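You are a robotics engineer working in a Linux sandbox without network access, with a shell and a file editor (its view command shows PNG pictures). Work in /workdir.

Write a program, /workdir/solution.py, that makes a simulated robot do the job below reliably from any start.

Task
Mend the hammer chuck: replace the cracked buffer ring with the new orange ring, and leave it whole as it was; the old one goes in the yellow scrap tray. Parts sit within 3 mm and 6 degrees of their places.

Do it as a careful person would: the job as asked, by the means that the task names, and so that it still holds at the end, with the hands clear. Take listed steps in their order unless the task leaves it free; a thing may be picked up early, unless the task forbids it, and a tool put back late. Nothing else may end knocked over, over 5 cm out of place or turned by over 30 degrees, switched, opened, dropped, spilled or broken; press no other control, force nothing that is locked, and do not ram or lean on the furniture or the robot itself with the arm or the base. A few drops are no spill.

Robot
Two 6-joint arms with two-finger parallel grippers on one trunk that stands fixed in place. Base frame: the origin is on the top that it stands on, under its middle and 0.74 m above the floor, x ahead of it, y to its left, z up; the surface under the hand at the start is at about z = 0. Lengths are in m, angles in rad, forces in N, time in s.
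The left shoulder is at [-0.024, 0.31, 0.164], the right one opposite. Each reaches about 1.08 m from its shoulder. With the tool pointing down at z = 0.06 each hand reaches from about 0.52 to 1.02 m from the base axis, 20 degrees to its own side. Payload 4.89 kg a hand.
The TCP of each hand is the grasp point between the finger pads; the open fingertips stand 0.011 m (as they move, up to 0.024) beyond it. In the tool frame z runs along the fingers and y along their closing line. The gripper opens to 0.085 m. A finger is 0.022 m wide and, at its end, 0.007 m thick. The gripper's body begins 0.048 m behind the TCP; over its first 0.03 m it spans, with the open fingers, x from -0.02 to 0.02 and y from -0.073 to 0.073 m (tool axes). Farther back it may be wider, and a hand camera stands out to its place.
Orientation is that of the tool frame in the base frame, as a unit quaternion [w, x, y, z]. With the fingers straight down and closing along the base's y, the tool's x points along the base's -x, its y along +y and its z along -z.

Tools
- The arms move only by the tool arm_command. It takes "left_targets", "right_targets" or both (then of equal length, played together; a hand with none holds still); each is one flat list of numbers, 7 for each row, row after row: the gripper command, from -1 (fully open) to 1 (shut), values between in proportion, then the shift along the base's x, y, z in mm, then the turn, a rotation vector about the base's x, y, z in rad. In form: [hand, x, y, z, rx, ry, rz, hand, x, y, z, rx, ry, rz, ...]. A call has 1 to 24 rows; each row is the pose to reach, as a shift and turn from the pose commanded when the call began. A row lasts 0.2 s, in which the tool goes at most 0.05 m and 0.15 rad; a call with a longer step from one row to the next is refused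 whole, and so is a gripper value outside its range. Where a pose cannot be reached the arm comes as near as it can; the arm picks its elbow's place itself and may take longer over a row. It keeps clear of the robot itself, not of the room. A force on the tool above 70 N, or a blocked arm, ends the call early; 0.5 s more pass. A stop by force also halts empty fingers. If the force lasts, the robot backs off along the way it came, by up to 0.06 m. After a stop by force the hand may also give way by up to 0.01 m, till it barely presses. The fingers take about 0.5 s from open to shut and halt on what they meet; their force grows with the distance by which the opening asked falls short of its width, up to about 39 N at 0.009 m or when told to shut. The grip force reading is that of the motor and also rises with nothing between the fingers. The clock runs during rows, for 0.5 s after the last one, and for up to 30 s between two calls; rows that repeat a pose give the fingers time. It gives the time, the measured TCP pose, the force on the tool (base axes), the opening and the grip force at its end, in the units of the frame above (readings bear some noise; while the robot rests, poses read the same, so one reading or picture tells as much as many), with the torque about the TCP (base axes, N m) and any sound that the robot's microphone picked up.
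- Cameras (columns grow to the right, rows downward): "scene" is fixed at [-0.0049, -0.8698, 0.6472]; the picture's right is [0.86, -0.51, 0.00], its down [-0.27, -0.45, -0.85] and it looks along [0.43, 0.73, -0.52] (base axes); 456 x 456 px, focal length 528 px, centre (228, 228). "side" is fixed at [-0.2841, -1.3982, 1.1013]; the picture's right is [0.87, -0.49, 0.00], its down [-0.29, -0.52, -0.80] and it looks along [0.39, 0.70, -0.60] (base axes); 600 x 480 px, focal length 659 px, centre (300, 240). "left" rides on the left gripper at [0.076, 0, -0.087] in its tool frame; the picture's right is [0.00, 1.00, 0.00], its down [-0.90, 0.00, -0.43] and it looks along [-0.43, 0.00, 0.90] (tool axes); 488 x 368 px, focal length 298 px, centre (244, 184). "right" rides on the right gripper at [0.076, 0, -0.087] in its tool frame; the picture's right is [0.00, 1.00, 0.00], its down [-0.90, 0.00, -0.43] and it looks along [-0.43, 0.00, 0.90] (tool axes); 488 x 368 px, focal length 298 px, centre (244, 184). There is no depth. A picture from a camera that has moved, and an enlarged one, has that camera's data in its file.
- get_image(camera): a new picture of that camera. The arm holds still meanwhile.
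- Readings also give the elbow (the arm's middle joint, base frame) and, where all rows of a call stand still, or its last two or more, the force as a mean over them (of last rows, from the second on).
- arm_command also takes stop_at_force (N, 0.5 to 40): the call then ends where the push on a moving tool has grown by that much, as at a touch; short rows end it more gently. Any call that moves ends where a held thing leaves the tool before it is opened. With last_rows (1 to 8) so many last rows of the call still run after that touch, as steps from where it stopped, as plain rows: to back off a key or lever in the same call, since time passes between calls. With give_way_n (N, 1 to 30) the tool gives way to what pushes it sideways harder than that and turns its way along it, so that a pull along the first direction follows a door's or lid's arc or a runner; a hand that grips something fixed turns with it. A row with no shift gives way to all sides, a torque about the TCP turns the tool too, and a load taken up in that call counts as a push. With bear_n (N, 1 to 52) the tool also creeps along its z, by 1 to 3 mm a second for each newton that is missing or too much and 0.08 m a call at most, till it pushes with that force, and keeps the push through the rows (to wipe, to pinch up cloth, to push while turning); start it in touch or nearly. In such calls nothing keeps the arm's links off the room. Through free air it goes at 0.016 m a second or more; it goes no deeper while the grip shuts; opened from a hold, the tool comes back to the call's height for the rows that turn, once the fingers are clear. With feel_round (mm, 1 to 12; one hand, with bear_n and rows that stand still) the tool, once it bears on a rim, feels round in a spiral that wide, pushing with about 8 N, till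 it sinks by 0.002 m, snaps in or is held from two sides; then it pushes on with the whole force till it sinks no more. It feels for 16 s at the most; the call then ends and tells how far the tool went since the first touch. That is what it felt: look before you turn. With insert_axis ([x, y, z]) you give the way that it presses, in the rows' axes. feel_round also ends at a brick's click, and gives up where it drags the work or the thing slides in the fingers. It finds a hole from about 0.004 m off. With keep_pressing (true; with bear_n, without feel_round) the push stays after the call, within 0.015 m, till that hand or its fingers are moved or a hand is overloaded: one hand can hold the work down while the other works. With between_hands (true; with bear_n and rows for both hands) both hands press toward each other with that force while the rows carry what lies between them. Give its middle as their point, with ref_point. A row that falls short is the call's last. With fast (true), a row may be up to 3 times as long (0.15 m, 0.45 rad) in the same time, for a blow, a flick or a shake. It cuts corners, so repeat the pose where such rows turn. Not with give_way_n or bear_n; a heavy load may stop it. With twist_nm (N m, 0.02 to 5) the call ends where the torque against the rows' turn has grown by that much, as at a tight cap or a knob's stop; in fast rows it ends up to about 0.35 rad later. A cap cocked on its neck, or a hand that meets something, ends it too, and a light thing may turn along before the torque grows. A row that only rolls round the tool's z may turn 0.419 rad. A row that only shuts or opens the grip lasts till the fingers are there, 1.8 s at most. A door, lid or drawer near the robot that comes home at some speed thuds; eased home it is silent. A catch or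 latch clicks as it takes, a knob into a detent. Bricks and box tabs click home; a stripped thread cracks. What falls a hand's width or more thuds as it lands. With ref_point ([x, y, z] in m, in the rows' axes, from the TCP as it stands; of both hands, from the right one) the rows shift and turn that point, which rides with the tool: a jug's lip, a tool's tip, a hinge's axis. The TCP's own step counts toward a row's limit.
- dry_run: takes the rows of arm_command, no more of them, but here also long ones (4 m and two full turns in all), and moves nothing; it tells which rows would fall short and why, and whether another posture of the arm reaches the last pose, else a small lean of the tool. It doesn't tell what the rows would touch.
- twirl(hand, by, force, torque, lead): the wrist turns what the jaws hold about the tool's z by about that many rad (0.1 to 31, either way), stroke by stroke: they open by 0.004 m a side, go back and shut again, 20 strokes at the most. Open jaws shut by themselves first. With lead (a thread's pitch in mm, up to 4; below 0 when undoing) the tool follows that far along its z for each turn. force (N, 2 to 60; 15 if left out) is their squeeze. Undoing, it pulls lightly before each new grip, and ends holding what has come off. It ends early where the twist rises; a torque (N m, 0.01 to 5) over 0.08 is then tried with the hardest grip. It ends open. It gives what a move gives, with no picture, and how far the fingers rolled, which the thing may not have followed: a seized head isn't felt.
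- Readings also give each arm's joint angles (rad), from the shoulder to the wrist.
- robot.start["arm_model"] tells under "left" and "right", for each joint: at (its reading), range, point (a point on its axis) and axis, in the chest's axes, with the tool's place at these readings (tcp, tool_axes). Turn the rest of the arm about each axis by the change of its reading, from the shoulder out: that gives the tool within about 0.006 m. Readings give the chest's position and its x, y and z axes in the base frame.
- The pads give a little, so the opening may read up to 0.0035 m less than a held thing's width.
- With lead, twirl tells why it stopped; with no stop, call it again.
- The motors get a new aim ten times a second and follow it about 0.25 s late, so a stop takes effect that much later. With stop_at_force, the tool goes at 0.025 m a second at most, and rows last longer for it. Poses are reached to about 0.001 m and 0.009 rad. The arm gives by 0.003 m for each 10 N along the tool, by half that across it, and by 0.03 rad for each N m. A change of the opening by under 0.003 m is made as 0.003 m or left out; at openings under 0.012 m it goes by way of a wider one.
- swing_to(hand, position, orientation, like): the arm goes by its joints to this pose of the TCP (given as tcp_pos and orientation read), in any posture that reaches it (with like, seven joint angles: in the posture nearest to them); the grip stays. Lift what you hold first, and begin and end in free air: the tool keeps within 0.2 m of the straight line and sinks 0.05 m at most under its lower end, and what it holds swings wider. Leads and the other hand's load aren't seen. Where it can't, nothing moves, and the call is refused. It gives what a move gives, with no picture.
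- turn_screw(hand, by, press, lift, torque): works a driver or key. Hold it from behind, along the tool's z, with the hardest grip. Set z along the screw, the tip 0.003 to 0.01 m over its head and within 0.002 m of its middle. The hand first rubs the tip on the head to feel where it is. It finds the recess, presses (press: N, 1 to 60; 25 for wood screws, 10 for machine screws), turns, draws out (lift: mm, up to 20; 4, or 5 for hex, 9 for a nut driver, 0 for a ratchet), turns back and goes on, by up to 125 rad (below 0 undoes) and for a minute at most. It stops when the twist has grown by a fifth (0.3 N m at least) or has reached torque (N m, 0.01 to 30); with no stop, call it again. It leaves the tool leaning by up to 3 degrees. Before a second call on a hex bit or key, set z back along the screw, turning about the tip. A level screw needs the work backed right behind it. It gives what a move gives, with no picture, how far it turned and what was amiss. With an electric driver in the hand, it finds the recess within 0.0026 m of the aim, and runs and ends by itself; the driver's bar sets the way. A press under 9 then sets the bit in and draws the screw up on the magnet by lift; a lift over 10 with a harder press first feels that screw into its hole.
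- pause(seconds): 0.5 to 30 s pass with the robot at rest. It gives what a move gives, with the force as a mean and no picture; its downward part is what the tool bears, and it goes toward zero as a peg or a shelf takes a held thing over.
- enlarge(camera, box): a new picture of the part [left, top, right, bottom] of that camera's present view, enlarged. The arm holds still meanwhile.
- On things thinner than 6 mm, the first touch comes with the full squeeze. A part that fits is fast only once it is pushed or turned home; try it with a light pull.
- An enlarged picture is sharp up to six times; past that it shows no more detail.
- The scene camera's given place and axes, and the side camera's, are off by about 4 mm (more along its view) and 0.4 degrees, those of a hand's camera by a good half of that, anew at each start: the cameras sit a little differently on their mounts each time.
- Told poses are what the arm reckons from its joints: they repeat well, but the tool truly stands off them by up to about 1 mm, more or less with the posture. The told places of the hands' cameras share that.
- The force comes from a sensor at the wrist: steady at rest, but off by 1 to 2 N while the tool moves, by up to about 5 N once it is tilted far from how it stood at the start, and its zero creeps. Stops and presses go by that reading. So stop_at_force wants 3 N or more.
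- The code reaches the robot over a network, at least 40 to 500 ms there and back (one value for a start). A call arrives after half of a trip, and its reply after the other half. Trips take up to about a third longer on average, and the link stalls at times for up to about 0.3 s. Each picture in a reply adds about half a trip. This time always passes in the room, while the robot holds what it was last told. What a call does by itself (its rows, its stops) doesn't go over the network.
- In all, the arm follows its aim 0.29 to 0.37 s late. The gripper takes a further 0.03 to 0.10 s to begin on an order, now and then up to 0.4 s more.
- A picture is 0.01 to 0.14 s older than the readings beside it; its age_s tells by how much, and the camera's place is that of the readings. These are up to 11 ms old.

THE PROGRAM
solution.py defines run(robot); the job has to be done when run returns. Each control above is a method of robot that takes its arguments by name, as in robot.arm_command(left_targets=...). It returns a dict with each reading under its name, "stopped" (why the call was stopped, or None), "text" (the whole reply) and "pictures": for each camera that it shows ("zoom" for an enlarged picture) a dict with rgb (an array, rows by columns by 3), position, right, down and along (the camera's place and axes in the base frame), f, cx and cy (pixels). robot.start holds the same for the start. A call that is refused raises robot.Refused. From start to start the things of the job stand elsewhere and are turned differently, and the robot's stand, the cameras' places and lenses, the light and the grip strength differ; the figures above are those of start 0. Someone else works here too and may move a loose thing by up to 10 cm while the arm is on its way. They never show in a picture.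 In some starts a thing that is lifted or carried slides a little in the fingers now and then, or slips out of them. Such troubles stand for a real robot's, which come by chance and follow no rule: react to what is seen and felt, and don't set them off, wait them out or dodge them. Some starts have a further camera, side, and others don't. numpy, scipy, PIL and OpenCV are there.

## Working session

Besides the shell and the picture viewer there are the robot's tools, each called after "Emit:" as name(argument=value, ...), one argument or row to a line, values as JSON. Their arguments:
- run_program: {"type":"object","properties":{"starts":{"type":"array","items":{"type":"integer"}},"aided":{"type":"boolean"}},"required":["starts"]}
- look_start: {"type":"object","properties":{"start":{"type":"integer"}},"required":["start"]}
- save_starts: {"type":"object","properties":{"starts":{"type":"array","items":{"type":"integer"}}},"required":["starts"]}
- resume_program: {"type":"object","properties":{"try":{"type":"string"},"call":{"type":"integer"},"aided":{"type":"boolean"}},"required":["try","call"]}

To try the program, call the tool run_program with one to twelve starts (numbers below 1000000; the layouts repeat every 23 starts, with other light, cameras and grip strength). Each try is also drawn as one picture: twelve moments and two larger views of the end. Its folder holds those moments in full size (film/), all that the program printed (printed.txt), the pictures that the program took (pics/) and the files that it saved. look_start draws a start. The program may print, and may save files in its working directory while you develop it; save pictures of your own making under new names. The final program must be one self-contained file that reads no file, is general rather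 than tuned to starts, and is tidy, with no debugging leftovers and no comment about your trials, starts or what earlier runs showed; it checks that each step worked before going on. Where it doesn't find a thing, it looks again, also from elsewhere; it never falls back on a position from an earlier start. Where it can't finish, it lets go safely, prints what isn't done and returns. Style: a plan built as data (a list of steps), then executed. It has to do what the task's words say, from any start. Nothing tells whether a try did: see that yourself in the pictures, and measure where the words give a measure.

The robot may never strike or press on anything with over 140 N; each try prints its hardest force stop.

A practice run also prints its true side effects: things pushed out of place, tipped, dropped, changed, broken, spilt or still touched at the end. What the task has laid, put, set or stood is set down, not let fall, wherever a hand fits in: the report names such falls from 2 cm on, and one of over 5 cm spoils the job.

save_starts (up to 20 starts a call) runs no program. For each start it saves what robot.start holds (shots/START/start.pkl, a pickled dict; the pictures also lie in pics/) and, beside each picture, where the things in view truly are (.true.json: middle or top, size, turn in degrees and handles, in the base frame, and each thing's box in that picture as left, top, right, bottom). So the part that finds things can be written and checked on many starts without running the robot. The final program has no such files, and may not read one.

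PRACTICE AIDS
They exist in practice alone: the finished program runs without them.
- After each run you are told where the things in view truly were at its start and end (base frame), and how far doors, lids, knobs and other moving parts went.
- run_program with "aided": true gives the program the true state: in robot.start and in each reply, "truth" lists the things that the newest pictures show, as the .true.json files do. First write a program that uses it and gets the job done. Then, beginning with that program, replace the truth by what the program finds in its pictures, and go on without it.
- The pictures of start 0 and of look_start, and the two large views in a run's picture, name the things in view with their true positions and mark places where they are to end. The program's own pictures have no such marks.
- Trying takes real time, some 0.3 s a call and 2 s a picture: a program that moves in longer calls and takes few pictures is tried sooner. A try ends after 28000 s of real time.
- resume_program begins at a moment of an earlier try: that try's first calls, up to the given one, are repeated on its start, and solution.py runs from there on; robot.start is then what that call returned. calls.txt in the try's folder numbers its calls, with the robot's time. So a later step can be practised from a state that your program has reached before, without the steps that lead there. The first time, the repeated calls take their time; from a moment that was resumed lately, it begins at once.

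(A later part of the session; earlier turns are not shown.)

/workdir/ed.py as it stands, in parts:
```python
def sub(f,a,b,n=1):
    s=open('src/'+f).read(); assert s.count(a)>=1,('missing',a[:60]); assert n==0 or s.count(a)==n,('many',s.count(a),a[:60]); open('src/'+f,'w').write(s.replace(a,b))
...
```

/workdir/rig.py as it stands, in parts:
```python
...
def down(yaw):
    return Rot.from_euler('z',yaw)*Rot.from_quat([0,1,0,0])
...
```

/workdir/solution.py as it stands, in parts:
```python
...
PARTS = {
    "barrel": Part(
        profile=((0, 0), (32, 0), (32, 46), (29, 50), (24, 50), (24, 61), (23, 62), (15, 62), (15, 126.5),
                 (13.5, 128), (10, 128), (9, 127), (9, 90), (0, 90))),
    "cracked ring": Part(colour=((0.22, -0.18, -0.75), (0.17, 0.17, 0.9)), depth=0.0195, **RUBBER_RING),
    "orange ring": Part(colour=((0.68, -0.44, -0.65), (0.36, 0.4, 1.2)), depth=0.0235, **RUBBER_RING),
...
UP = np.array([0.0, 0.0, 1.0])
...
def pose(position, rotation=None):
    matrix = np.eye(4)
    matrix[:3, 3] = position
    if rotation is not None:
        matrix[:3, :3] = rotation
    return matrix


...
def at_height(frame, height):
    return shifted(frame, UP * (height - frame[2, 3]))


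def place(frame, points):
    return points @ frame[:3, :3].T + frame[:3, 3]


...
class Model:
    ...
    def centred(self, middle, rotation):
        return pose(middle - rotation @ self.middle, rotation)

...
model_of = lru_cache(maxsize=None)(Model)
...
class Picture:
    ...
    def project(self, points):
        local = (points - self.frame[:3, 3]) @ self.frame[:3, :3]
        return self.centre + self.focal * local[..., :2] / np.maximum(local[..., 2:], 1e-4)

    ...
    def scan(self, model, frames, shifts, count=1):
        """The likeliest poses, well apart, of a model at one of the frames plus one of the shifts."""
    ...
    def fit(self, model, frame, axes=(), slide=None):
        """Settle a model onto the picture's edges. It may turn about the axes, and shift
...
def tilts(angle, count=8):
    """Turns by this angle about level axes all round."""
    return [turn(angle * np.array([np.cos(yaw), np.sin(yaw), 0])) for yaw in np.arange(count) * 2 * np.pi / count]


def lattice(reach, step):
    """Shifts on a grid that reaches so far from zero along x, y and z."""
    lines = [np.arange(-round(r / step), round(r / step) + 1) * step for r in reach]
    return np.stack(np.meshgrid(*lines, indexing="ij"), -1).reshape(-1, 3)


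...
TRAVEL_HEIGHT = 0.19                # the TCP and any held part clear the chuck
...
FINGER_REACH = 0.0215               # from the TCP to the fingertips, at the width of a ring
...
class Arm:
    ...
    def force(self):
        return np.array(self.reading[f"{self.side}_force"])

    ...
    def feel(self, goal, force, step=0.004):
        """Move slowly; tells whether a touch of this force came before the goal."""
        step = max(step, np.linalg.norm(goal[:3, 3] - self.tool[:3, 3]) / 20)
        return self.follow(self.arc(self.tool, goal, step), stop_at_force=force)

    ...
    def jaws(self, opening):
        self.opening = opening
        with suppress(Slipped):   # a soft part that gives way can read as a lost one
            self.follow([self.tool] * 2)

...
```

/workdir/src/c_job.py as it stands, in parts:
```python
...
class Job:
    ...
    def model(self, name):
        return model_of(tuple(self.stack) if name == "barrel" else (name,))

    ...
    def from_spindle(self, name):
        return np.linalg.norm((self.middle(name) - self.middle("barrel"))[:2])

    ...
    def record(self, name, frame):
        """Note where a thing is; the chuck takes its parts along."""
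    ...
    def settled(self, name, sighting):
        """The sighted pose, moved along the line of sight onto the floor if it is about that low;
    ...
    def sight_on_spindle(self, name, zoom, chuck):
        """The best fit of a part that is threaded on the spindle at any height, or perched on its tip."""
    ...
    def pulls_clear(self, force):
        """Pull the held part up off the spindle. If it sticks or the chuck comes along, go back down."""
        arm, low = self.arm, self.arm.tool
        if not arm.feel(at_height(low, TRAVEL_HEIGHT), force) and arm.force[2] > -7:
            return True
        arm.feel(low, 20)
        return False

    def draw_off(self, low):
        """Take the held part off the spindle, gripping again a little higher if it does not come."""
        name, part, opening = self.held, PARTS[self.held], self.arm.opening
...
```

```bash
cd /workdir && sed -n '/    def model(self, name)/,/    def measure(self, name)/p' src/c_job.py
```

```text
    def model(self, name):
        return model_of(tuple(self.stack) if name == "barrel" else (name,))

    def middle(self, name):
        return place(self.where[name], self.model(name).middle)

    def from_spindle(self, name):
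        return np.linalg.norm((self.middle(name) - self.middle("barrel"))[:2])

    def on_spindle(self, name):
        return self.from_spindle(name) < 0.012

    def in_tray(self, point):
        return "tray" in self.where and all(np.abs(place(np.linalg.inv(self.where["tray"]), point)[:2]) < (0.05, 0.035))

    def floor_under(self, point):
        return np.array([*point[:2], TRAY_FLOOR if self.in_tray(point) else 0])

    def perches(self, name, point):
        """The heights at which a thing may rest at a point: that of the bench, and the tops of loose parts there."""
        others = MOVED & self.where.keys() - {name, self.held, *self.stack} if name in MOVED else ()
        return [0] + [PARTS[other].height for other in others if self.where[other][2, 3] < 0.02
                      and np.linalg.norm((self.middle(other) - point)[:2]) < PARTS[other].radius + 0.01]

    def has_arrived(self, name, goal):
        if goal == "spindle":
            return name in self.stack and (name in self.snapped or not PARTS[name].snaps)
        low = self.where[name][2, 3] < 0.02
        if goal == "tray":
            return low and self.in_tray(self.middle(name))
        return (low and self.where[name][2, 2] > 0.99 and self.from_spindle(name) > 0.095
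                and not self.in_tray(self.middle(name)))

    def record(self, name, frame):
        """Note where a thing is; the chuck takes its parts along."""
        if name == "barrel":
            if name in self.where:
                for part in [part for part in self.where if part != name and self.on_spindle(part)]:
                    self.where[part] = shifted(self.where[part], frame[:3, 3] - self.where[name][:3, 3])
            self.where.update({part: shifted(frame, UP * PARTS[part].seat) for part in self.stack})
            for arm in self.arms:
                arm.mind(frame[:3, 3])
        self.where[name] = frame
        self.unsure.discard(name)

    def posts(self, *but):
        """Upright cylinders (x, y, radius, top) round everything known, but for the named things."""
        posts = self.obstacles + [(*arm.shoulder[:2], 0.08, 0.25) for arm in self.arms]
        for name in self.where.keys() - {*but, self.held}:
            frame, part = self.where[name], PARTS[name]
            if name == "barrel":
                posts += [(*frame[:2, 3], *size) for size in ((0.06, 0.012), (0.04, 0.05), (0.015, part.height))]
            elif name == "tray":
                rim = place(frame, self.model(name).rim(0.0085, part.height, 48)[0])
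                posts += [(x, y, 0.003, z) for x, y, z in rim]
            else:
                points, middle = place(frame, self.model(name).edges), self.middle(name)
                posts.append((*middle[:2], np.linalg.norm((points - middle)[:, :2], axis=1).max(), points[:, 2].max()))
        return np.array(posts)

    # ------------------------------------------------------------ looking

    def mount_of(self, camera):
        mounts = [arm.mount for arm in self.arms if arm.side == camera and arm.mount is not None]
        return mounts[0] if mounts else np.eye(4)

    def picture(self, camera=None):
        camera = camera or self.arm.side
        picture = Picture(self.robot.get_image(camera=camera)["pictures"][camera], camera, self.mount_of(camera))
        if camera not in self.fixed_cameras:
            self.bench.note(picture)
        return picture

    def close_up(self, picture, model, frame, margin):
        """An enlarged picture of a model at this pose; the picture itself if that is out of view."""
        middle = place(frame, model.middle)
        pixels = picture.project(place(frame, model.edges))
        border = margin * picture.scale(middle)
        box = np.clip([pixels.min(0) - border, pixels.max(0) + border], 0, picture.size).astype(int)
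        if (box[1] - box[0]).min() < 20:
            return picture
        reply = self.robot.enlarge(camera=picture.camera, box=box.ravel().tolist())
        return Picture(reply["pictures"]["zoom"], picture.camera, self.mount_of(picture.camera), picture.bench)

    def misjudgements(self):
        """The shifts in height at which things may appear in the hand camera, until it is calibrated."""
        return np.outer((-0.007, 0, 0.007) if self.arm.mount is None else (0,), UP)

    def sight(self, name, picture, guess):
        """Measure a thing that lies within a finger's width of a guess, maybe propped on something."""
        model = self.model(name)
        zoom = self.close_up(picture, model, guess, 0.022)
        floor, shifts = place(guess, model.middle) * [1, 1, 0], lattice((0.024, 0.024, 0), 0.0015)
        frames = [model.lying(floor + UP * perch + rise, rest)
                  for perch in self.perches(name, floor) for rest in rests(name) for rise in self.misjudgements()]
        frames = zoom.scan(model, frames, shifts)
        if not frames:
            return None
        lies_flat = name != "tray" and abs(frames[0][2, 2]) > 0.9
        best = zoom.fit(model, frames[0], () if lies_flat else [UP])
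        if name in MOVED and best.shape < 0.72:
            slants = np.arange(0.2, np.pi / 2 if PARTS[name].two_faced else np.pi, 0.28)
            fits = [zoom.fit(model, frame, frame[:3, :2].T) for slant in slants
                    for frame in zoom.scan(model, [model.lying(floor, tilt) for tilt in tilts(slant, 20)], shifts)]
            best = max([fit for fit in fits if fit.shape > best.shape + 0.06] or [best], key=lambda fit: fit.score)
        if best.shape < 0.5 or best.score < (0.38 if name in MOVED else 0.22):
            return None
        middle = place(best.frame, model.middle)
        if PARTS[name].drab and best.shape < 0.7 and middle[0] > LEAFLETS:
            return None
        if PARTS[name].drab and best.shape < 0.62 and picture.camera not in self.fixed_cameras:
            on_fingers = picture.project(middle)[1] > 0.55 * picture.size[1]
            if on_fingers or not self.bench.is_open(middle, self.posts(name)):
                return None
        return best

    def settled(self, name, sighting):
        """The sighted pose, moved along the line of sight onto the floor if it is about that low;
        None if the thing cannot be at such a height, and so is something of another size."""
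        model, eye = self.model(name), sighting.eye[:3, 3]
        middle = place(sighting.frame, model.middle)
        floor = self.floor_under(middle) if name != "tray" else middle * [1, 1, 0]
        height = sighting.frame[2, 3] - model.lying(floor, sighting.frame[:3, :3])[2, 3]
        distance = np.linalg.norm(middle - eye)
        doubt = 0.003 + 0.06 * distance ** 2 + self.misjudgements().max()
        if abs(height) < doubt * (1 if name in MOVED else 2):
            return shifted(sighting.frame, (middle - eye) * height / (eye[2] - middle[2]))
        highest = max(0.035, max(self.perches(name, middle)) + 0.015)
        return sighting.frame if 0 < height < highest and name in MOVED else None

    def spot(self, name, picture, guess):
        sighting = self.sight(name, picture, guess)
        frame = sighting and self.settled(name, sighting)
        if frame is not None:
            self.record(name, frame)
        return frame is not None

    def candidates(self, name, picture):
        """The poses at which a thing seems to lie anywhere in a picture, the likeliest first."""
        model = self.model(name)
        frames = [model.lying(np.zeros(3), rest) for rest in rests(name)]
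        sightings = [self.sight(name, picture, guess) for guess in picture.scan(model, frames, WORK_AREA, count=3)]
        frames = [self.settled(name, seen) for seen in sorted(filter(None, sightings), key=lambda seen: -seen.score)]
        return [frame for frame in frames if frame is not None and not self.is_phantom(name, frame)]

    def is_phantom(self, name, frame):
        """Whether a place has misled more than once; a drawing or a shadow may look like the thing."""
        return sum(other == name and np.linalg.norm((miss - frame)[:2, 3]) < 0.045 for other, miss in self.misses) > 1

    def spot_anywhere(self, name, picture):
        frames = self.candidates(name, picture)
        if frames:
            self.record(name, frames[0])
        return bool(frames)

    def sight_on_spindle(self, name, zoom, chuck):
        """The best fit of a part that is threaded on the spindle at any height, or perched on its tip."""
        tip, model = PARTS["barrel"].height, model_of((name,), ("barrel",))
        heights = np.arange(PARTS[name].seat - 0.012, tip + 0.003, 0.001)
        fits = [zoom.fit(model, guess, slide=UP) for guess in zoom.scan(model, [chuck], heights[:, None] * UP)]
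        if fits and fits[0].shape > 0.62 and fits[0].frame[2, 3] < chuck[2, 3] + tip - 0.015:
            return fits[0]
        fits += [zoom.fit(model, fit.frame, np.eye(3)[:2]) for fit in fits]
        model = self.model(name)
        frames = [model.centred(chuck[:3, 3] + UP * (tip + 0.002), tilt)
                  for tilt in [np.eye(3), *tilts(0.2), *tilts(0.4), *tilts(0.65)]]
        fits += [zoom.fit(model, guess, np.eye(3)[:2])
                 for guess in zoom.scan(model, frames, lattice((0.008, 0.008, 0.012), 0.002))]
        centred = [fit for fit in fits if np.linalg.norm((place(fit.frame, model.middle) - chuck[:3, 3])[:2]) < 0.011]
        return max(centred, key=lambda fit: fit.score, default=None)

    def spot_on_spindle(self, name, picture):
        """Measure the chuck and a part on its spindle, which counts to the stack if it is seated."""
        part, below = PARTS[name], [other for other in self.stack if other != name]
        model = model_of(tuple(below), (name,))
        zoom = self.close_up(picture, model_of((*below, name)), self.where["barrel"], 0.016)
        frames = [shifted(self.where["barrel"], rise) for rise in self.misjudgements()]
        guesses = zoom.scan(model, frames, lattice((0.015, 0.015, 0), 0.001))
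        chuck = guesses and zoom.fit(model, guesses[0])
        if not chuck or chuck.shape < 0.55 or self.settled("barrel", chuck) is None:
            self.unsure.add("barrel")
            return False
        self.stack = below
        self.record("barrel", self.settled("barrel", chuck))
        seen = self.sight_on_spindle(name, zoom, chuck.frame)
        if not seen or seen.shape < 0.45 or seen.colour < 0.4 or part.drab and seen.score < 0.47:
            return False
        frame = shifted(seen.frame, self.where["barrel"][:3, 3] - chuck.frame[:3, 3])
        if abs(frame[2, 3] - self.where["barrel"][2, 3] - part.seat) < 0.003 and frame[2, 2] > 0.995:
            self.stack.append(name)
            frame = shifted(self.where["barrel"], UP * part.seat)
        self.record(name, frame)
        return True

    def measure(self, name):
```

```bash
cd /workdir && awk '/#145 /{f=1} f' runs/072_start95/log.txt | grep -E "^(spot|search|fit)" | head -14 | cut -c1-120; python3 - <<'E'
from PIL import Image
fs=['137_right','152_zoom','156_right','157_zoom']
ims=[Image.open(f'/workdir/runs/072_start95/pics/{f}.png').convert('RGB') for f in fs]
ims=[i.resize((int(i.width*300/i.height),300)) for i in ims]
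s=Image.new('RGB',(sum(i.width for i in ims),300)); x=0
for i in ims: s.paste(i,(x,0)); x+=i.width
s.save('/workdir/sheet_hook.png')
E
sed -n '/^def tilts/,/^def /p;/^def model_of/,/^class /p' src/a_vision.py | head -50; grep -n "class Model" -A45 src/a_vision.py
```

```text
fit [] (380.3 -354.7 -0.0) shape 0.52 col 1.00 az1.000 0.0s
spot_on_spindle ['cracked ring'] False (380.2 -354.6 176.9) az1.00 ERR(9.2 -8.6 52.9) tilt62 1 0.1s
fit [] (380.2 -354.8 0.1) shape 0.51 col 1.00 az1.000 0.0s
spot ['barrel'] True (380.3 -354.7 64.0) az1.00 ERR(0.3 0.3 0.0) tilt0 1 0.1s
fit [] (380.2 -354.3 0.3) shape 0.48 col 1.00 az1.000 0.0s
spot_on_spindle ['cracked ring'] False (379.8 -354.6 176.9) az1.00 ERR(8.8 -8.6 52.9) tilt62 1 0.1s
fit [] (419.2 -381.1 27.4) shape 0.23 col 0.89 az0.000 0.1s
fit [] (417.3 -352.6 3.0) shape 0.19 col 0.65 az0.968 0.1s
fit [] (412.3 -349.7 25.8) shape 0.28 col 0.69 az0.896 0.1s
fit [] (422.4 -367.4 21.3) shape 0.21 col 0.80 az0.726 0.1s
fit [] (437.5 -358.9 23.6) shape 0.22 col 0.72 az0.591 0.1s
fit [] (427.2 -365.0 26.5) shape 0.23 col 0.94 az0.311 0.1s
fit [] (409.4 -331.4 31.0) shape 0.22 col 0.42 az0.000 0.1s
fit [] (419.8 -349.6 5.5) shape 0.19 col 0.57 az0.964 0.1s
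def tilts(angle, count=8):
    """Turns by this angle about level axes all round."""
    return [turn(angle * np.array([np.cos(yaw), np.sin(yaw), 0])) for yaw in np.arange(count) * 2 * np.pi / count]


def lattice(reach, step):
131:class Model:
132-    """The edges and the coloured skin of some parts; others may stand with them and hide them."""
133-
134-    CELL = 0.25  # mm
135-
136-    def __init__(self, names, others=()):
137-        foot = min(PARTS[name].seat for name in names)
138-        outlines = {name: np.array(PARTS[name].profile) + [0, 1000 * (PARTS[name].seat - foot)]
139-                    for name in names + others}
140-        self.core = np.array(PARTS[names[0]].core) / 1000
141-        self.low = min(outline[:, 1].min() for outline in outlines.values()) - 2
142-        solid = np.zeros((600, 200), np.uint8)
143-        for outline in outlines.values():
144-            cv2.fillPoly(solid, [np.round((outline - [0, self.low]) / self.CELL).astype(np.int32)], 1)
145-        self.solid = cv2.erode(solid, np.ones((3, 3), np.uint8)) > 0
146-        self.sides = np.vstack([np.hstack([outlines[name], np.roll(outlines[name], -1, 0)])
147-                                for name in names]) / 1000
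148-        rims = [self.rim(r, z, 48) for r, z in self.sides[:, :2] if r > 0]
149-        self.edges, self.tangents = (np.vstack(column) for column in zip(*rims))
150-        self.skins = {}
151-        for name in names if len(names) == 1 or not others else ():   # of a covered stack only edges count
152-            following = np.roll(outlines[name], -1, 0)
153-            middles = (outlines[name] + following)[np.linalg.norm(following - outlines[name], axis=1) > 4] / 2000
154-            if PARTS[name].colour and (name == names[-1] or not PARTS[name].two_faced):   # nor do covered rings
155-                self.skins[name] = np.vstack([self.rim(r, z, 12)[0] for r, z in middles])
156-        top = self.sides[:, 1].max()
157-        self.middle = np.array([0, 0, top / 2])
158-        self.size = np.hypot(self.sides[:, 0].max() + np.hypot(*self.core), top / 2)
159-
160-    def rim(self, radius, height, count):
161-        """Points and tangents of the curve that one point of the profile sweeps."""
162-        angles = (np.arange(count) + 0.5) * 2 * np.pi / count
163-        out = np.column_stack([np.cos(angles), np.sin(angles)])
164-        if self.core.any():
165-            corners = np.sign(out[count // 8::count // 4]) * self.core
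166-            shares = (np.arange(count // 4)[:, None] + 0.5) / (count // 4)
167-            spans = np.roll(corners, -1, 0) - corners
168-            out = np.repeat(unit(spans[:, ::-1] * [1, -1]), count // 4, 0)
169-            flat = (corners[:, None] + shares * spans[:, None]).reshape(-1, 2) + radius * out
170-        else:
171-            flat = radius * out
172-        return (np.column_stack([flat, np.full(count, height)]),
173-                np.column_stack([-out[:, 1], out[:, 0], np.zeros(count)]))
174-
175-    def centred(self, middle, rotation):
176-        return pose(middle - rotation @ self.middle, rotation)
```

View /workdir/sheet_hook.png

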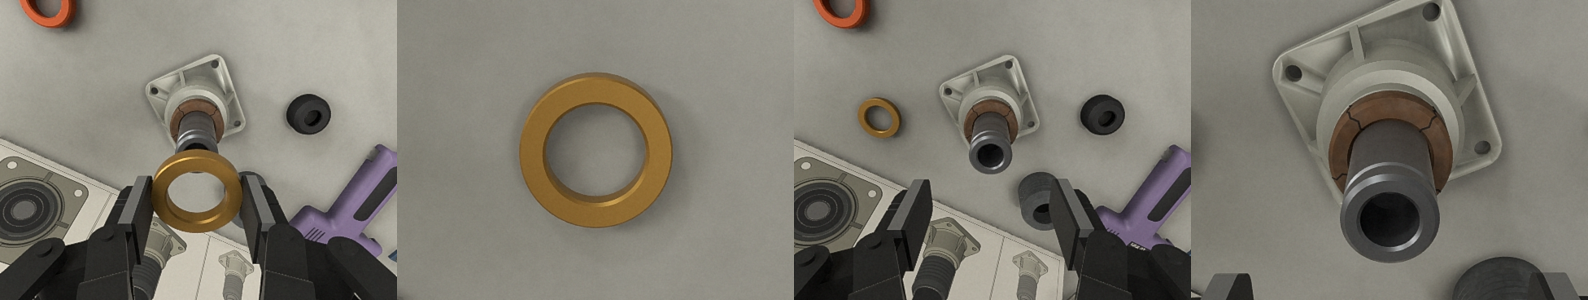

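```bash
cd /workdir && ls runs/072_start95/pics | grep png | awk -F_ '$1>160 && $1<215' | tr '\n' ' '; python3 - <<'E'
from PIL import Image
fs=['164_right','165_zoom','174_right','175_zoom']
ims=[Image.open(f'/workdir/runs/072_start95/pics/{f}.png').convert('RGB') for f in fs]
ims=[i.resize((int(i.width*300/i.height),300)) for i in ims]
s=Image.new('RGB',(sum(i.width for i in ims),300)); x=0
for i in ims: s.paste(i,(x,0)); x+=i.width
s.save('/workdir/sheet_hook.png')
E
```

```text
164_right.png 165_zoom.png 166_zoom.png 169_right.png 170_zoom.png 171_zoom.png 174_right.png 175_zoom.png 176_right.png 177_zoom.png 180_right.png 181_zoom.png 182_zoom.png 183_zoom.png 185_zoom.png 186_right.png 187_zoom.png 188_zoom.png 189_zoom.png 190_zoom.png 191_scene.png 192_zoom.png 193_zoom.png 194_zoom.png 197_right.png 198_zoom.png 199_zoom.png 200_zoom.png 201_zoom.png 202_side.png 203_zoom.png 205_zoom.png 206_zoom.png 209_right.png 210_zoom.png 211_zoom.png 212_zoom.png 213_zoom.png 
```

View /workdir/sheet_hook.png

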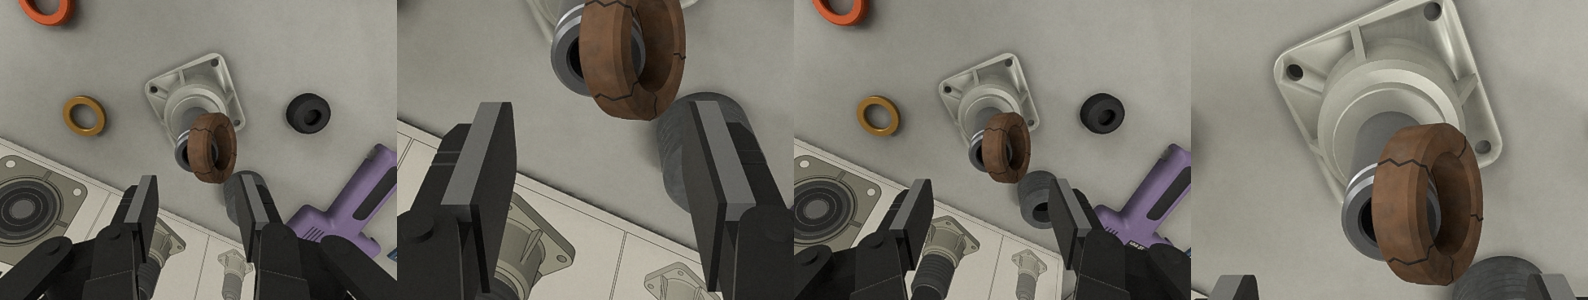

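```bash
cd /workdir && python3 - <<'E'
from ed import *
sub('c_job.py','return self.from_spindle(name) < 0.012','return self.from_spindle(name) < 0.018')
sub('c_job.py','''        """The best fit of a part that is threaded on the spindle at any height, or perched on its tip."""
''','''        """The best fit of a part that is threaded on the spindle at any height, or perched on its tip;
        a ring may also hang there steeply, hooked in the bore."""
''')
sub('c_job.py','''        centred = [fit for fit in fits if np.linalg.norm((place(fit.frame, model.middle) - chuck[:3, 3])[:2]) < 0.011]
        return max(centred, key=lambda fit: fit.score, default=None)
''','''        fits = [fit for fit in fits if np.linalg.norm((place(fit.frame, model.middle) - chuck[:3, 3])[:2]) < 0.011]
        if PARTS[name].two_faced and all(fit.shape < 0.55 for fit in fits):
            frames = [model.centred(chuck[:3, 3] + UP * (tip - 0.002) + 0.012 * tilt[:, 2] * [1, 1, 0], tilt)
                      for tilt in [*tilts(0.85, 16), *tilts(1.1, 16)]]
            hooked = [zoom.fit(model, guess, np.eye(3)[:2])
                      for guess in zoom.scan(model, frames, lattice((0.004, 0.004, 0.006), 0.002))]
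            fits += [fit for fit in hooked if fit.shape > 0.55]
        return max(fits, key=lambda fit: fit.score, default=None)
''')
sub('c_job.py','''        if not chuck or chuck.shape < 0.55 or self.settled("barrel", chuck) is None:
            self.unsure.add("barrel")
            return False
        self.stack = below
        self.record("barrel", self.settled("barrel", chuck))
        seen = self.sight_on_spindle(name, zoom, chuck.frame)
        if not seen or seen.shape < 0.45 or seen.colour < 0.4 or part.drab and seen.score < 0.47:
            return False
''','''        if not chuck or chuck.shape < 0.4 or self.settled("barrel", chuck) is None:
            self.unsure.add("barrel")
            return False
        seen = self.sight_on_spindle(name, zoom, chuck.frame)
        found = seen and seen.shape > 0.45 and seen.colour > 0.4 and (seen.score > 0.47 or not part.drab)
        if chuck.shape < 0.55 and not (found and seen.shape > 0.55):   # unless the part plainly hides it
            self.unsure.add("barrel")
            return False
        self.stack = below
        self.record("barrel", self.settled("barrel", chuck))
        if not found:
            return False
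''')
sub('c_job.py','''        """Pull the held part up off the spindle. If it sticks or the chuck comes along, go back down."""
        arm, low = self.arm, self.arm.tool
        if not arm.feel(at_height(low, TRAVEL_HEIGHT), force) and arm.force[2] > -7:
            return True
''','''        """Pull the held part up off the spindle. If it sticks or the chuck comes along, go back down.
        A rubber ring is held tighter just over the tip, where it would only go back on if it got away."""
        arm, low, part = self.arm, self.arm.tool, PARTS[self.held]
        clear = PARTS["barrel"].height + FINGER_REACH + part.height if part.snug else TRAVEL_HEIGHT
        if not arm.feel(at_height(low, clear), force) and arm.force[2] > -7:
            if part.snug:
                arm.jaws(min(arm.opening, part.grip - part.snug))
            return True
''')
E
./build.sh final && cp solution.py cand_v5.py && cp final_v4.py solution.py && cat > t_hook.py <<'E'
import sys,glob,json,types,time,numpy as np
from PIL import Image
import cand_v5 as S
from cand_v5 import *
def load(f):
    j=json.load(open(f[:-4]+'.json')); j['rgb']=np.array(Image.open(f).convert('RGB')); return j
job=Job.__new__(Job); job.stack=['barrel']
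def trial(run,xy,lo,hi):
    fs=sorted(glob.glob(f'runs/{run}/pics/*.png')); last=None
    for f in fs:
        n=int(f.split('/')[-1].split('_')[0])
        if f.endswith(('right.png','left.png')): last=f; continue
        if not f.endswith('zoom.png'): last=None; continue
        if not last or not lo<=n<=hi: continue
        base=Picture(load(last),'right'); z=Picture(load(f),'right',np.eye(4),base.bench)
        m=model_of(('barrel',),('cracked ring',))
        px=z.project(np.array([[*xy,0.128],[*xy,0.03]]))
        if (px<0).any() or (px>z.size).any(): continue
        g=z.scan(m,[pose([*xy,0])],lattice((0.008,0.008,0),0.001)); c=g and z.fit(m,g[0])
        if not c or c.shape<0.4: continue
        o=[]
        for name in('cracked ring','orange ring','stop ring'):
            s=job.sight_on_spindle(name,z,c.frame)
            o.append('-' if not s else '%s z%.0f t%.0f s%.2f c%.2f'%(name[:2],1000*place(s.frame,model_of((name,)).middle)[2],np.degrees(np.arccos(abs(s.frame[2,2]))),s.shape,s.colour))
        print(run,n,'chuck %.2f'%c.shape,' | '.join(o))
trial('072_start95',(.3805,-.355),150,200)
trial('072_start87',(.332,-.213),120,260)
E
python3 t_hook.py
```

```text
1480 solution.py
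072_start95 157 chuck 0.79 cr z70 t0 s0.77 c0.93 | - | -
072_start95 175 chuck 0.52 cr z126 t62 s0.73 c0.91 | - | -
072_start95 177 chuck 0.52 cr z126 t62 s0.73 c0.90 | - | -
072_start95 181 chuck 0.48 cr z126 t62 s0.78 c0.91 | - | st z119 t39 s0.32 c0.23
072_start95 187 chuck 0.49 cr z126 t62 s0.77 c0.93 | - | -
072_start95 188 chuck 0.48 cr z126 t62 s0.78 c0.93 | - | -
072_start95 198 chuck 0.50 cr z126 t62 s0.77 c0.94 | - | -
072_start95 199 chuck 0.49 cr z126 t62 s0.78 c0.93 | - | -
072_start87 124 chuck 0.76 cr z118 t41 s0.34 c0.11 | - | st z79 t0 s0.91 c0.77
072_start87 151 chuck 0.77 cr z67 t0 s0.76 c0.92 | - | -
072_start87 201 chuck 0.82 - | - | -
072_start87 215 chuck 0.56 cr z142 t16 s0.24 c0.13 | or z119 t4 s0.87 c0.80 | st z139 t38 s0.23 c0.17
072_start87 223 chuck 0.81 cr z128 t23 s0.16 c0.10 | or z66 t0 s0.90 c0.83 | -
072_start87 246 chuck 0.83 - | or z67 t0 s0.92 c0.86 | -
072_start87 258 chuck 0.79 - | - | st z78 t0 s0.86 c0.75
```

```bash
cd /workdir && ls && cat build.sh && wc -l src/*.py && cat exp6.py && diff <(cat final_v4.py) cand_v5.py
```

```text
base.py
body.py
build.sh
calib0.pkl
calib1.pkl
cand_v5.py
cap1.py
clean.py
draw_log.py
e1.py
e2.py
e3.py
e4.py
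e40.py
e41.py
e42.py
e43.py
e5.py
e50.py
e51.py
e52.py
e53.py
e6.py
e7.py
e8.py
ease_log.py
ed.py
exp.py
exp2.py
exp3.py
exp4.py
exp5.py
exp6.py
exp7.py
exp_old.py
final_v1.py
final_v2.py
final_v3.py
final_v4.py
fitprof.py
holds.py
lay.py
lg.sh
m.png
mont.py
off.py
orange_log.py
p1.py
p2.py
pic.py
picks.py
pics
prof.py
reach8.py
rep.py
rig.py
runs
sh.py
sheet_hand.png
sheet_hand.py
sheet_hook.png
sheet_orange.png
sheet_orange.py
shots
slip_ctx.py
slips.py
solution.py
src
src_v1
src_v2
src_v3
src_v4
src_v5
src_v5pre
src_v6
start0
stats.py
stats2.py
t1.py
t2.py
t3.py
t4.py
t5.py
t7.py
t8.py
t9.py
t_hook.py
t_ways.py
tips.py
tips2.py
#!/bin/bash
cd /workdir; cat src/a_vision.py src/b_arm.py src/c_job.py > clean.py
if [ "$1" = final ]; then cp clean.py solution.py; else cat clean.py src/z_debug.py > solution.py; fi
python3 -c "import ast;ast.parse(open('/workdir/solution.py').read())"; wc -l solution.py
  358 src/a_vision.py
  299 src/b_arm.py
  823 src/c_job.py
   55 src/z_debug.py
   23 src/z_drop.py
 1558 total
import pickle, glob, json
from PIL import Image
def run(robot):
    spy=_Spy(robot); now=robot.start
    spy.start=pickle.load(open('/workdir/shots/1036/start.pkl','rb'))
    job=Job(spy)
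    job.stack=['barrel','orange ring']; job.record('barrel',pose([.204,-.335,0]))
    for a in job.arms: a.reading=now
    job.arm=job.arms[1]; job.parked=[job.arms[0]]; job.arm.opening=job.arm.width
    for f in glob.glob('/workdir/runs/064_start1036/pics/0[012]*_left.png'):
        j=json.load(open(f[:-4]+'.json')); j['rgb']=np.array(Image.open(f).convert('RGB')); job.bench.note(Picture(j))
    job.record('dust cap',pose([.106,-.256,0])); job.record('grip sleeve',pose([.277,-.218,0])); job.record('cracked ring',pose([.467,-.37,0.004]))
    job.record('tray',pose([.472,-.37,0],turn(UP*np.pi/2)))
    try:
        job.arm.mount=pose([.0022,.0018,-.0023],turn([-.0008,.0017,-.001])); job.record('stop ring',pose([.192,-.335,0.17])); job.locate('stop ring')
        job.bring('stop ring','spindle')
    except Trouble as t: print('STOP',t)
    job.finish(); print(job.robot.n,job.robot.clock)
58c58
<     seat=0.062, grip=0.0468, snug=0.0044, push=8, two_faced=True)
---
>     seat=0.062, grip=0.0468, snug=0.0054, push=8, two_faced=True)
81a82
> THREADING_PINCH = 0.0006  # how far a rubber ring stays squashed while it goes over the spindle's tip
707c708
<         return self.from_spindle(name) < 0.012
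---
>         return self.from_spindle(name) < 0.018
853c854,855
<         """The best fit of a part that is threaded on the spindle at any height, or perched on its tip."""
---
>         """The best fit of a part that is threaded on the spindle at any height, or perched on its tip;
>         a ring may also hang there steeply, hooked in the bore."""
865,866c867,874
<         centred = [fit for fit in fits if np.linalg.norm((place(fit.frame, model.middle) - chuck[:3, 3])[:2]) < 0.011]
<         return max(centred, key=lambda fit: fit.score, default=None)
---
>         fits = [fit for fit in fits if np.linalg.norm((place(fit.frame, model.middle) - chuck[:3, 3])[:2]) < 0.011]
>         if PARTS[name].two_faced and all(fit.shape < 0.55 for fit in fits):
>             frames = [model.centred(chuck[:3, 3] + UP * (tip - 0.002) + 0.012 * tilt[:, 2] * [1, 1, 0], tilt)
>                       for tilt in [*tilts(0.85, 16), *tilts(1.1, 16)]]
>             hooked = [zoom.fit(model, guess, np.eye(3)[:2])
>                       for guess in zoom.scan(model, frames, lattice((0.004, 0.004, 0.006), 0.002))]
>             fits += [fit for fit in hooked if fit.shape > 0.55]
>         return max(fits, key=lambda fit: fit.score, default=None)
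876c884,889
<         if not chuck or chuck.shape < 0.55 or self.settled("barrel", chuck) is None:
---
>         if not chuck or chuck.shape < 0.4 or self.settled("barrel", chuck) is None:
>             self.unsure.add("barrel")
>             return False
>         seen = self.sight_on_spindle(name, zoom, chuck.frame)
>         found = seen and seen.shape > 0.45 and seen.colour > 0.4 and (seen.score > 0.47 or not part.drab)
>         if chuck.shape < 0.55 and not (found and seen.shape > 0.55):   # unless the part plainly hides it
881,882c894
<         seen = self.sight_on_spindle(name, zoom, chuck.frame)
<         if not seen or seen.shape < 0.45 or seen.colour < 0.4 or part.drab and seen.score < 0.47:
---
>         if not found:
1113c1125
<                 raise Trouble(f"the {self.arm.side} hand finds no way to the {target}")
---
>                 raise self.cornered(f"the {self.arm.side} hand finds no way to the {target}")
1170c1182
<         """Grip a part and lift it. A soft one is squashed only once it is clear, and only if firmly."""
---
>         """Grip a part and lift it. A soft one stays round till it is clear of the spindle."""
1187,1189c1199,1205
<         carrying = 0 if firmly else part.grip - part.snug
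<         if carrying < arm.opening:
<             arm.jaws(carrying)
---
>         self.tighten(firmly)
> 
>     def tighten(self, firmly):
>         """Close the fingers for carrying, and see how the part sits. A soft one is squashed only if
>         firmly, and only with its middle between them: from their very tips it would shoot away."""
>         arm, part = self.arm, PARTS[self.held]
>         arm.jaws(min(arm.opening, part.grip - part.snug))
1190a1207,1209
>         if firmly and arm.opening and place(self.hold, self.model(self.held).middle)[2] < FINGER_REACH:
>             arm.jaws(0)
>             self.look_in_hand()
1208,1210c1227,1233
<         """Pull the held part up off the spindle. If it sticks or the chuck comes along, go back down."""
<         arm, low = self.arm, self.arm.tool
<         if not arm.feel(at_height(low, TRAVEL_HEIGHT), force) and arm.force[2] > -7:
---
>         """Pull the held part up off the spindle. If it sticks or the chuck comes along, go back down.
>         A rubber ring is held tighter just over the tip, where it would only go back on if it got away."""
>         arm, low, part = self.arm, self.arm.tool, PARTS[self.held]
>         clear = PARTS["barrel"].height + FINGER_REACH + part.height if part.snug else TRAVEL_HEIGHT
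>         if not arm.feel(at_height(low, clear), force) and arm.force[2] > -7:
>             if part.snug:
>                 arm.jaws(min(arm.opening, part.grip - part.snug))
1308c1331,1333
<             arm.jaws(part.grip)
---
>             with suppress(Slipped):   # eased under load, or all the way, it would shoot down the spindle
>                 arm.glide(shifted(arm.tool, UP * 0.0025))
>             arm.jaws(part.grip - THREADING_PINCH)
1388,1392c1413,1418
<             arm.jaws(0)
<             if self.fingers_empty():
<                 return self.let_go()
<             with suppress(Trouble):
<                 self.look_in_hand()
---
>             try:
>                 self.tighten(firmly=True)
>             except Trouble:
>                 arm.jaws(0)
>                 if self.fingers_empty():
>                     return self.let_go()
```

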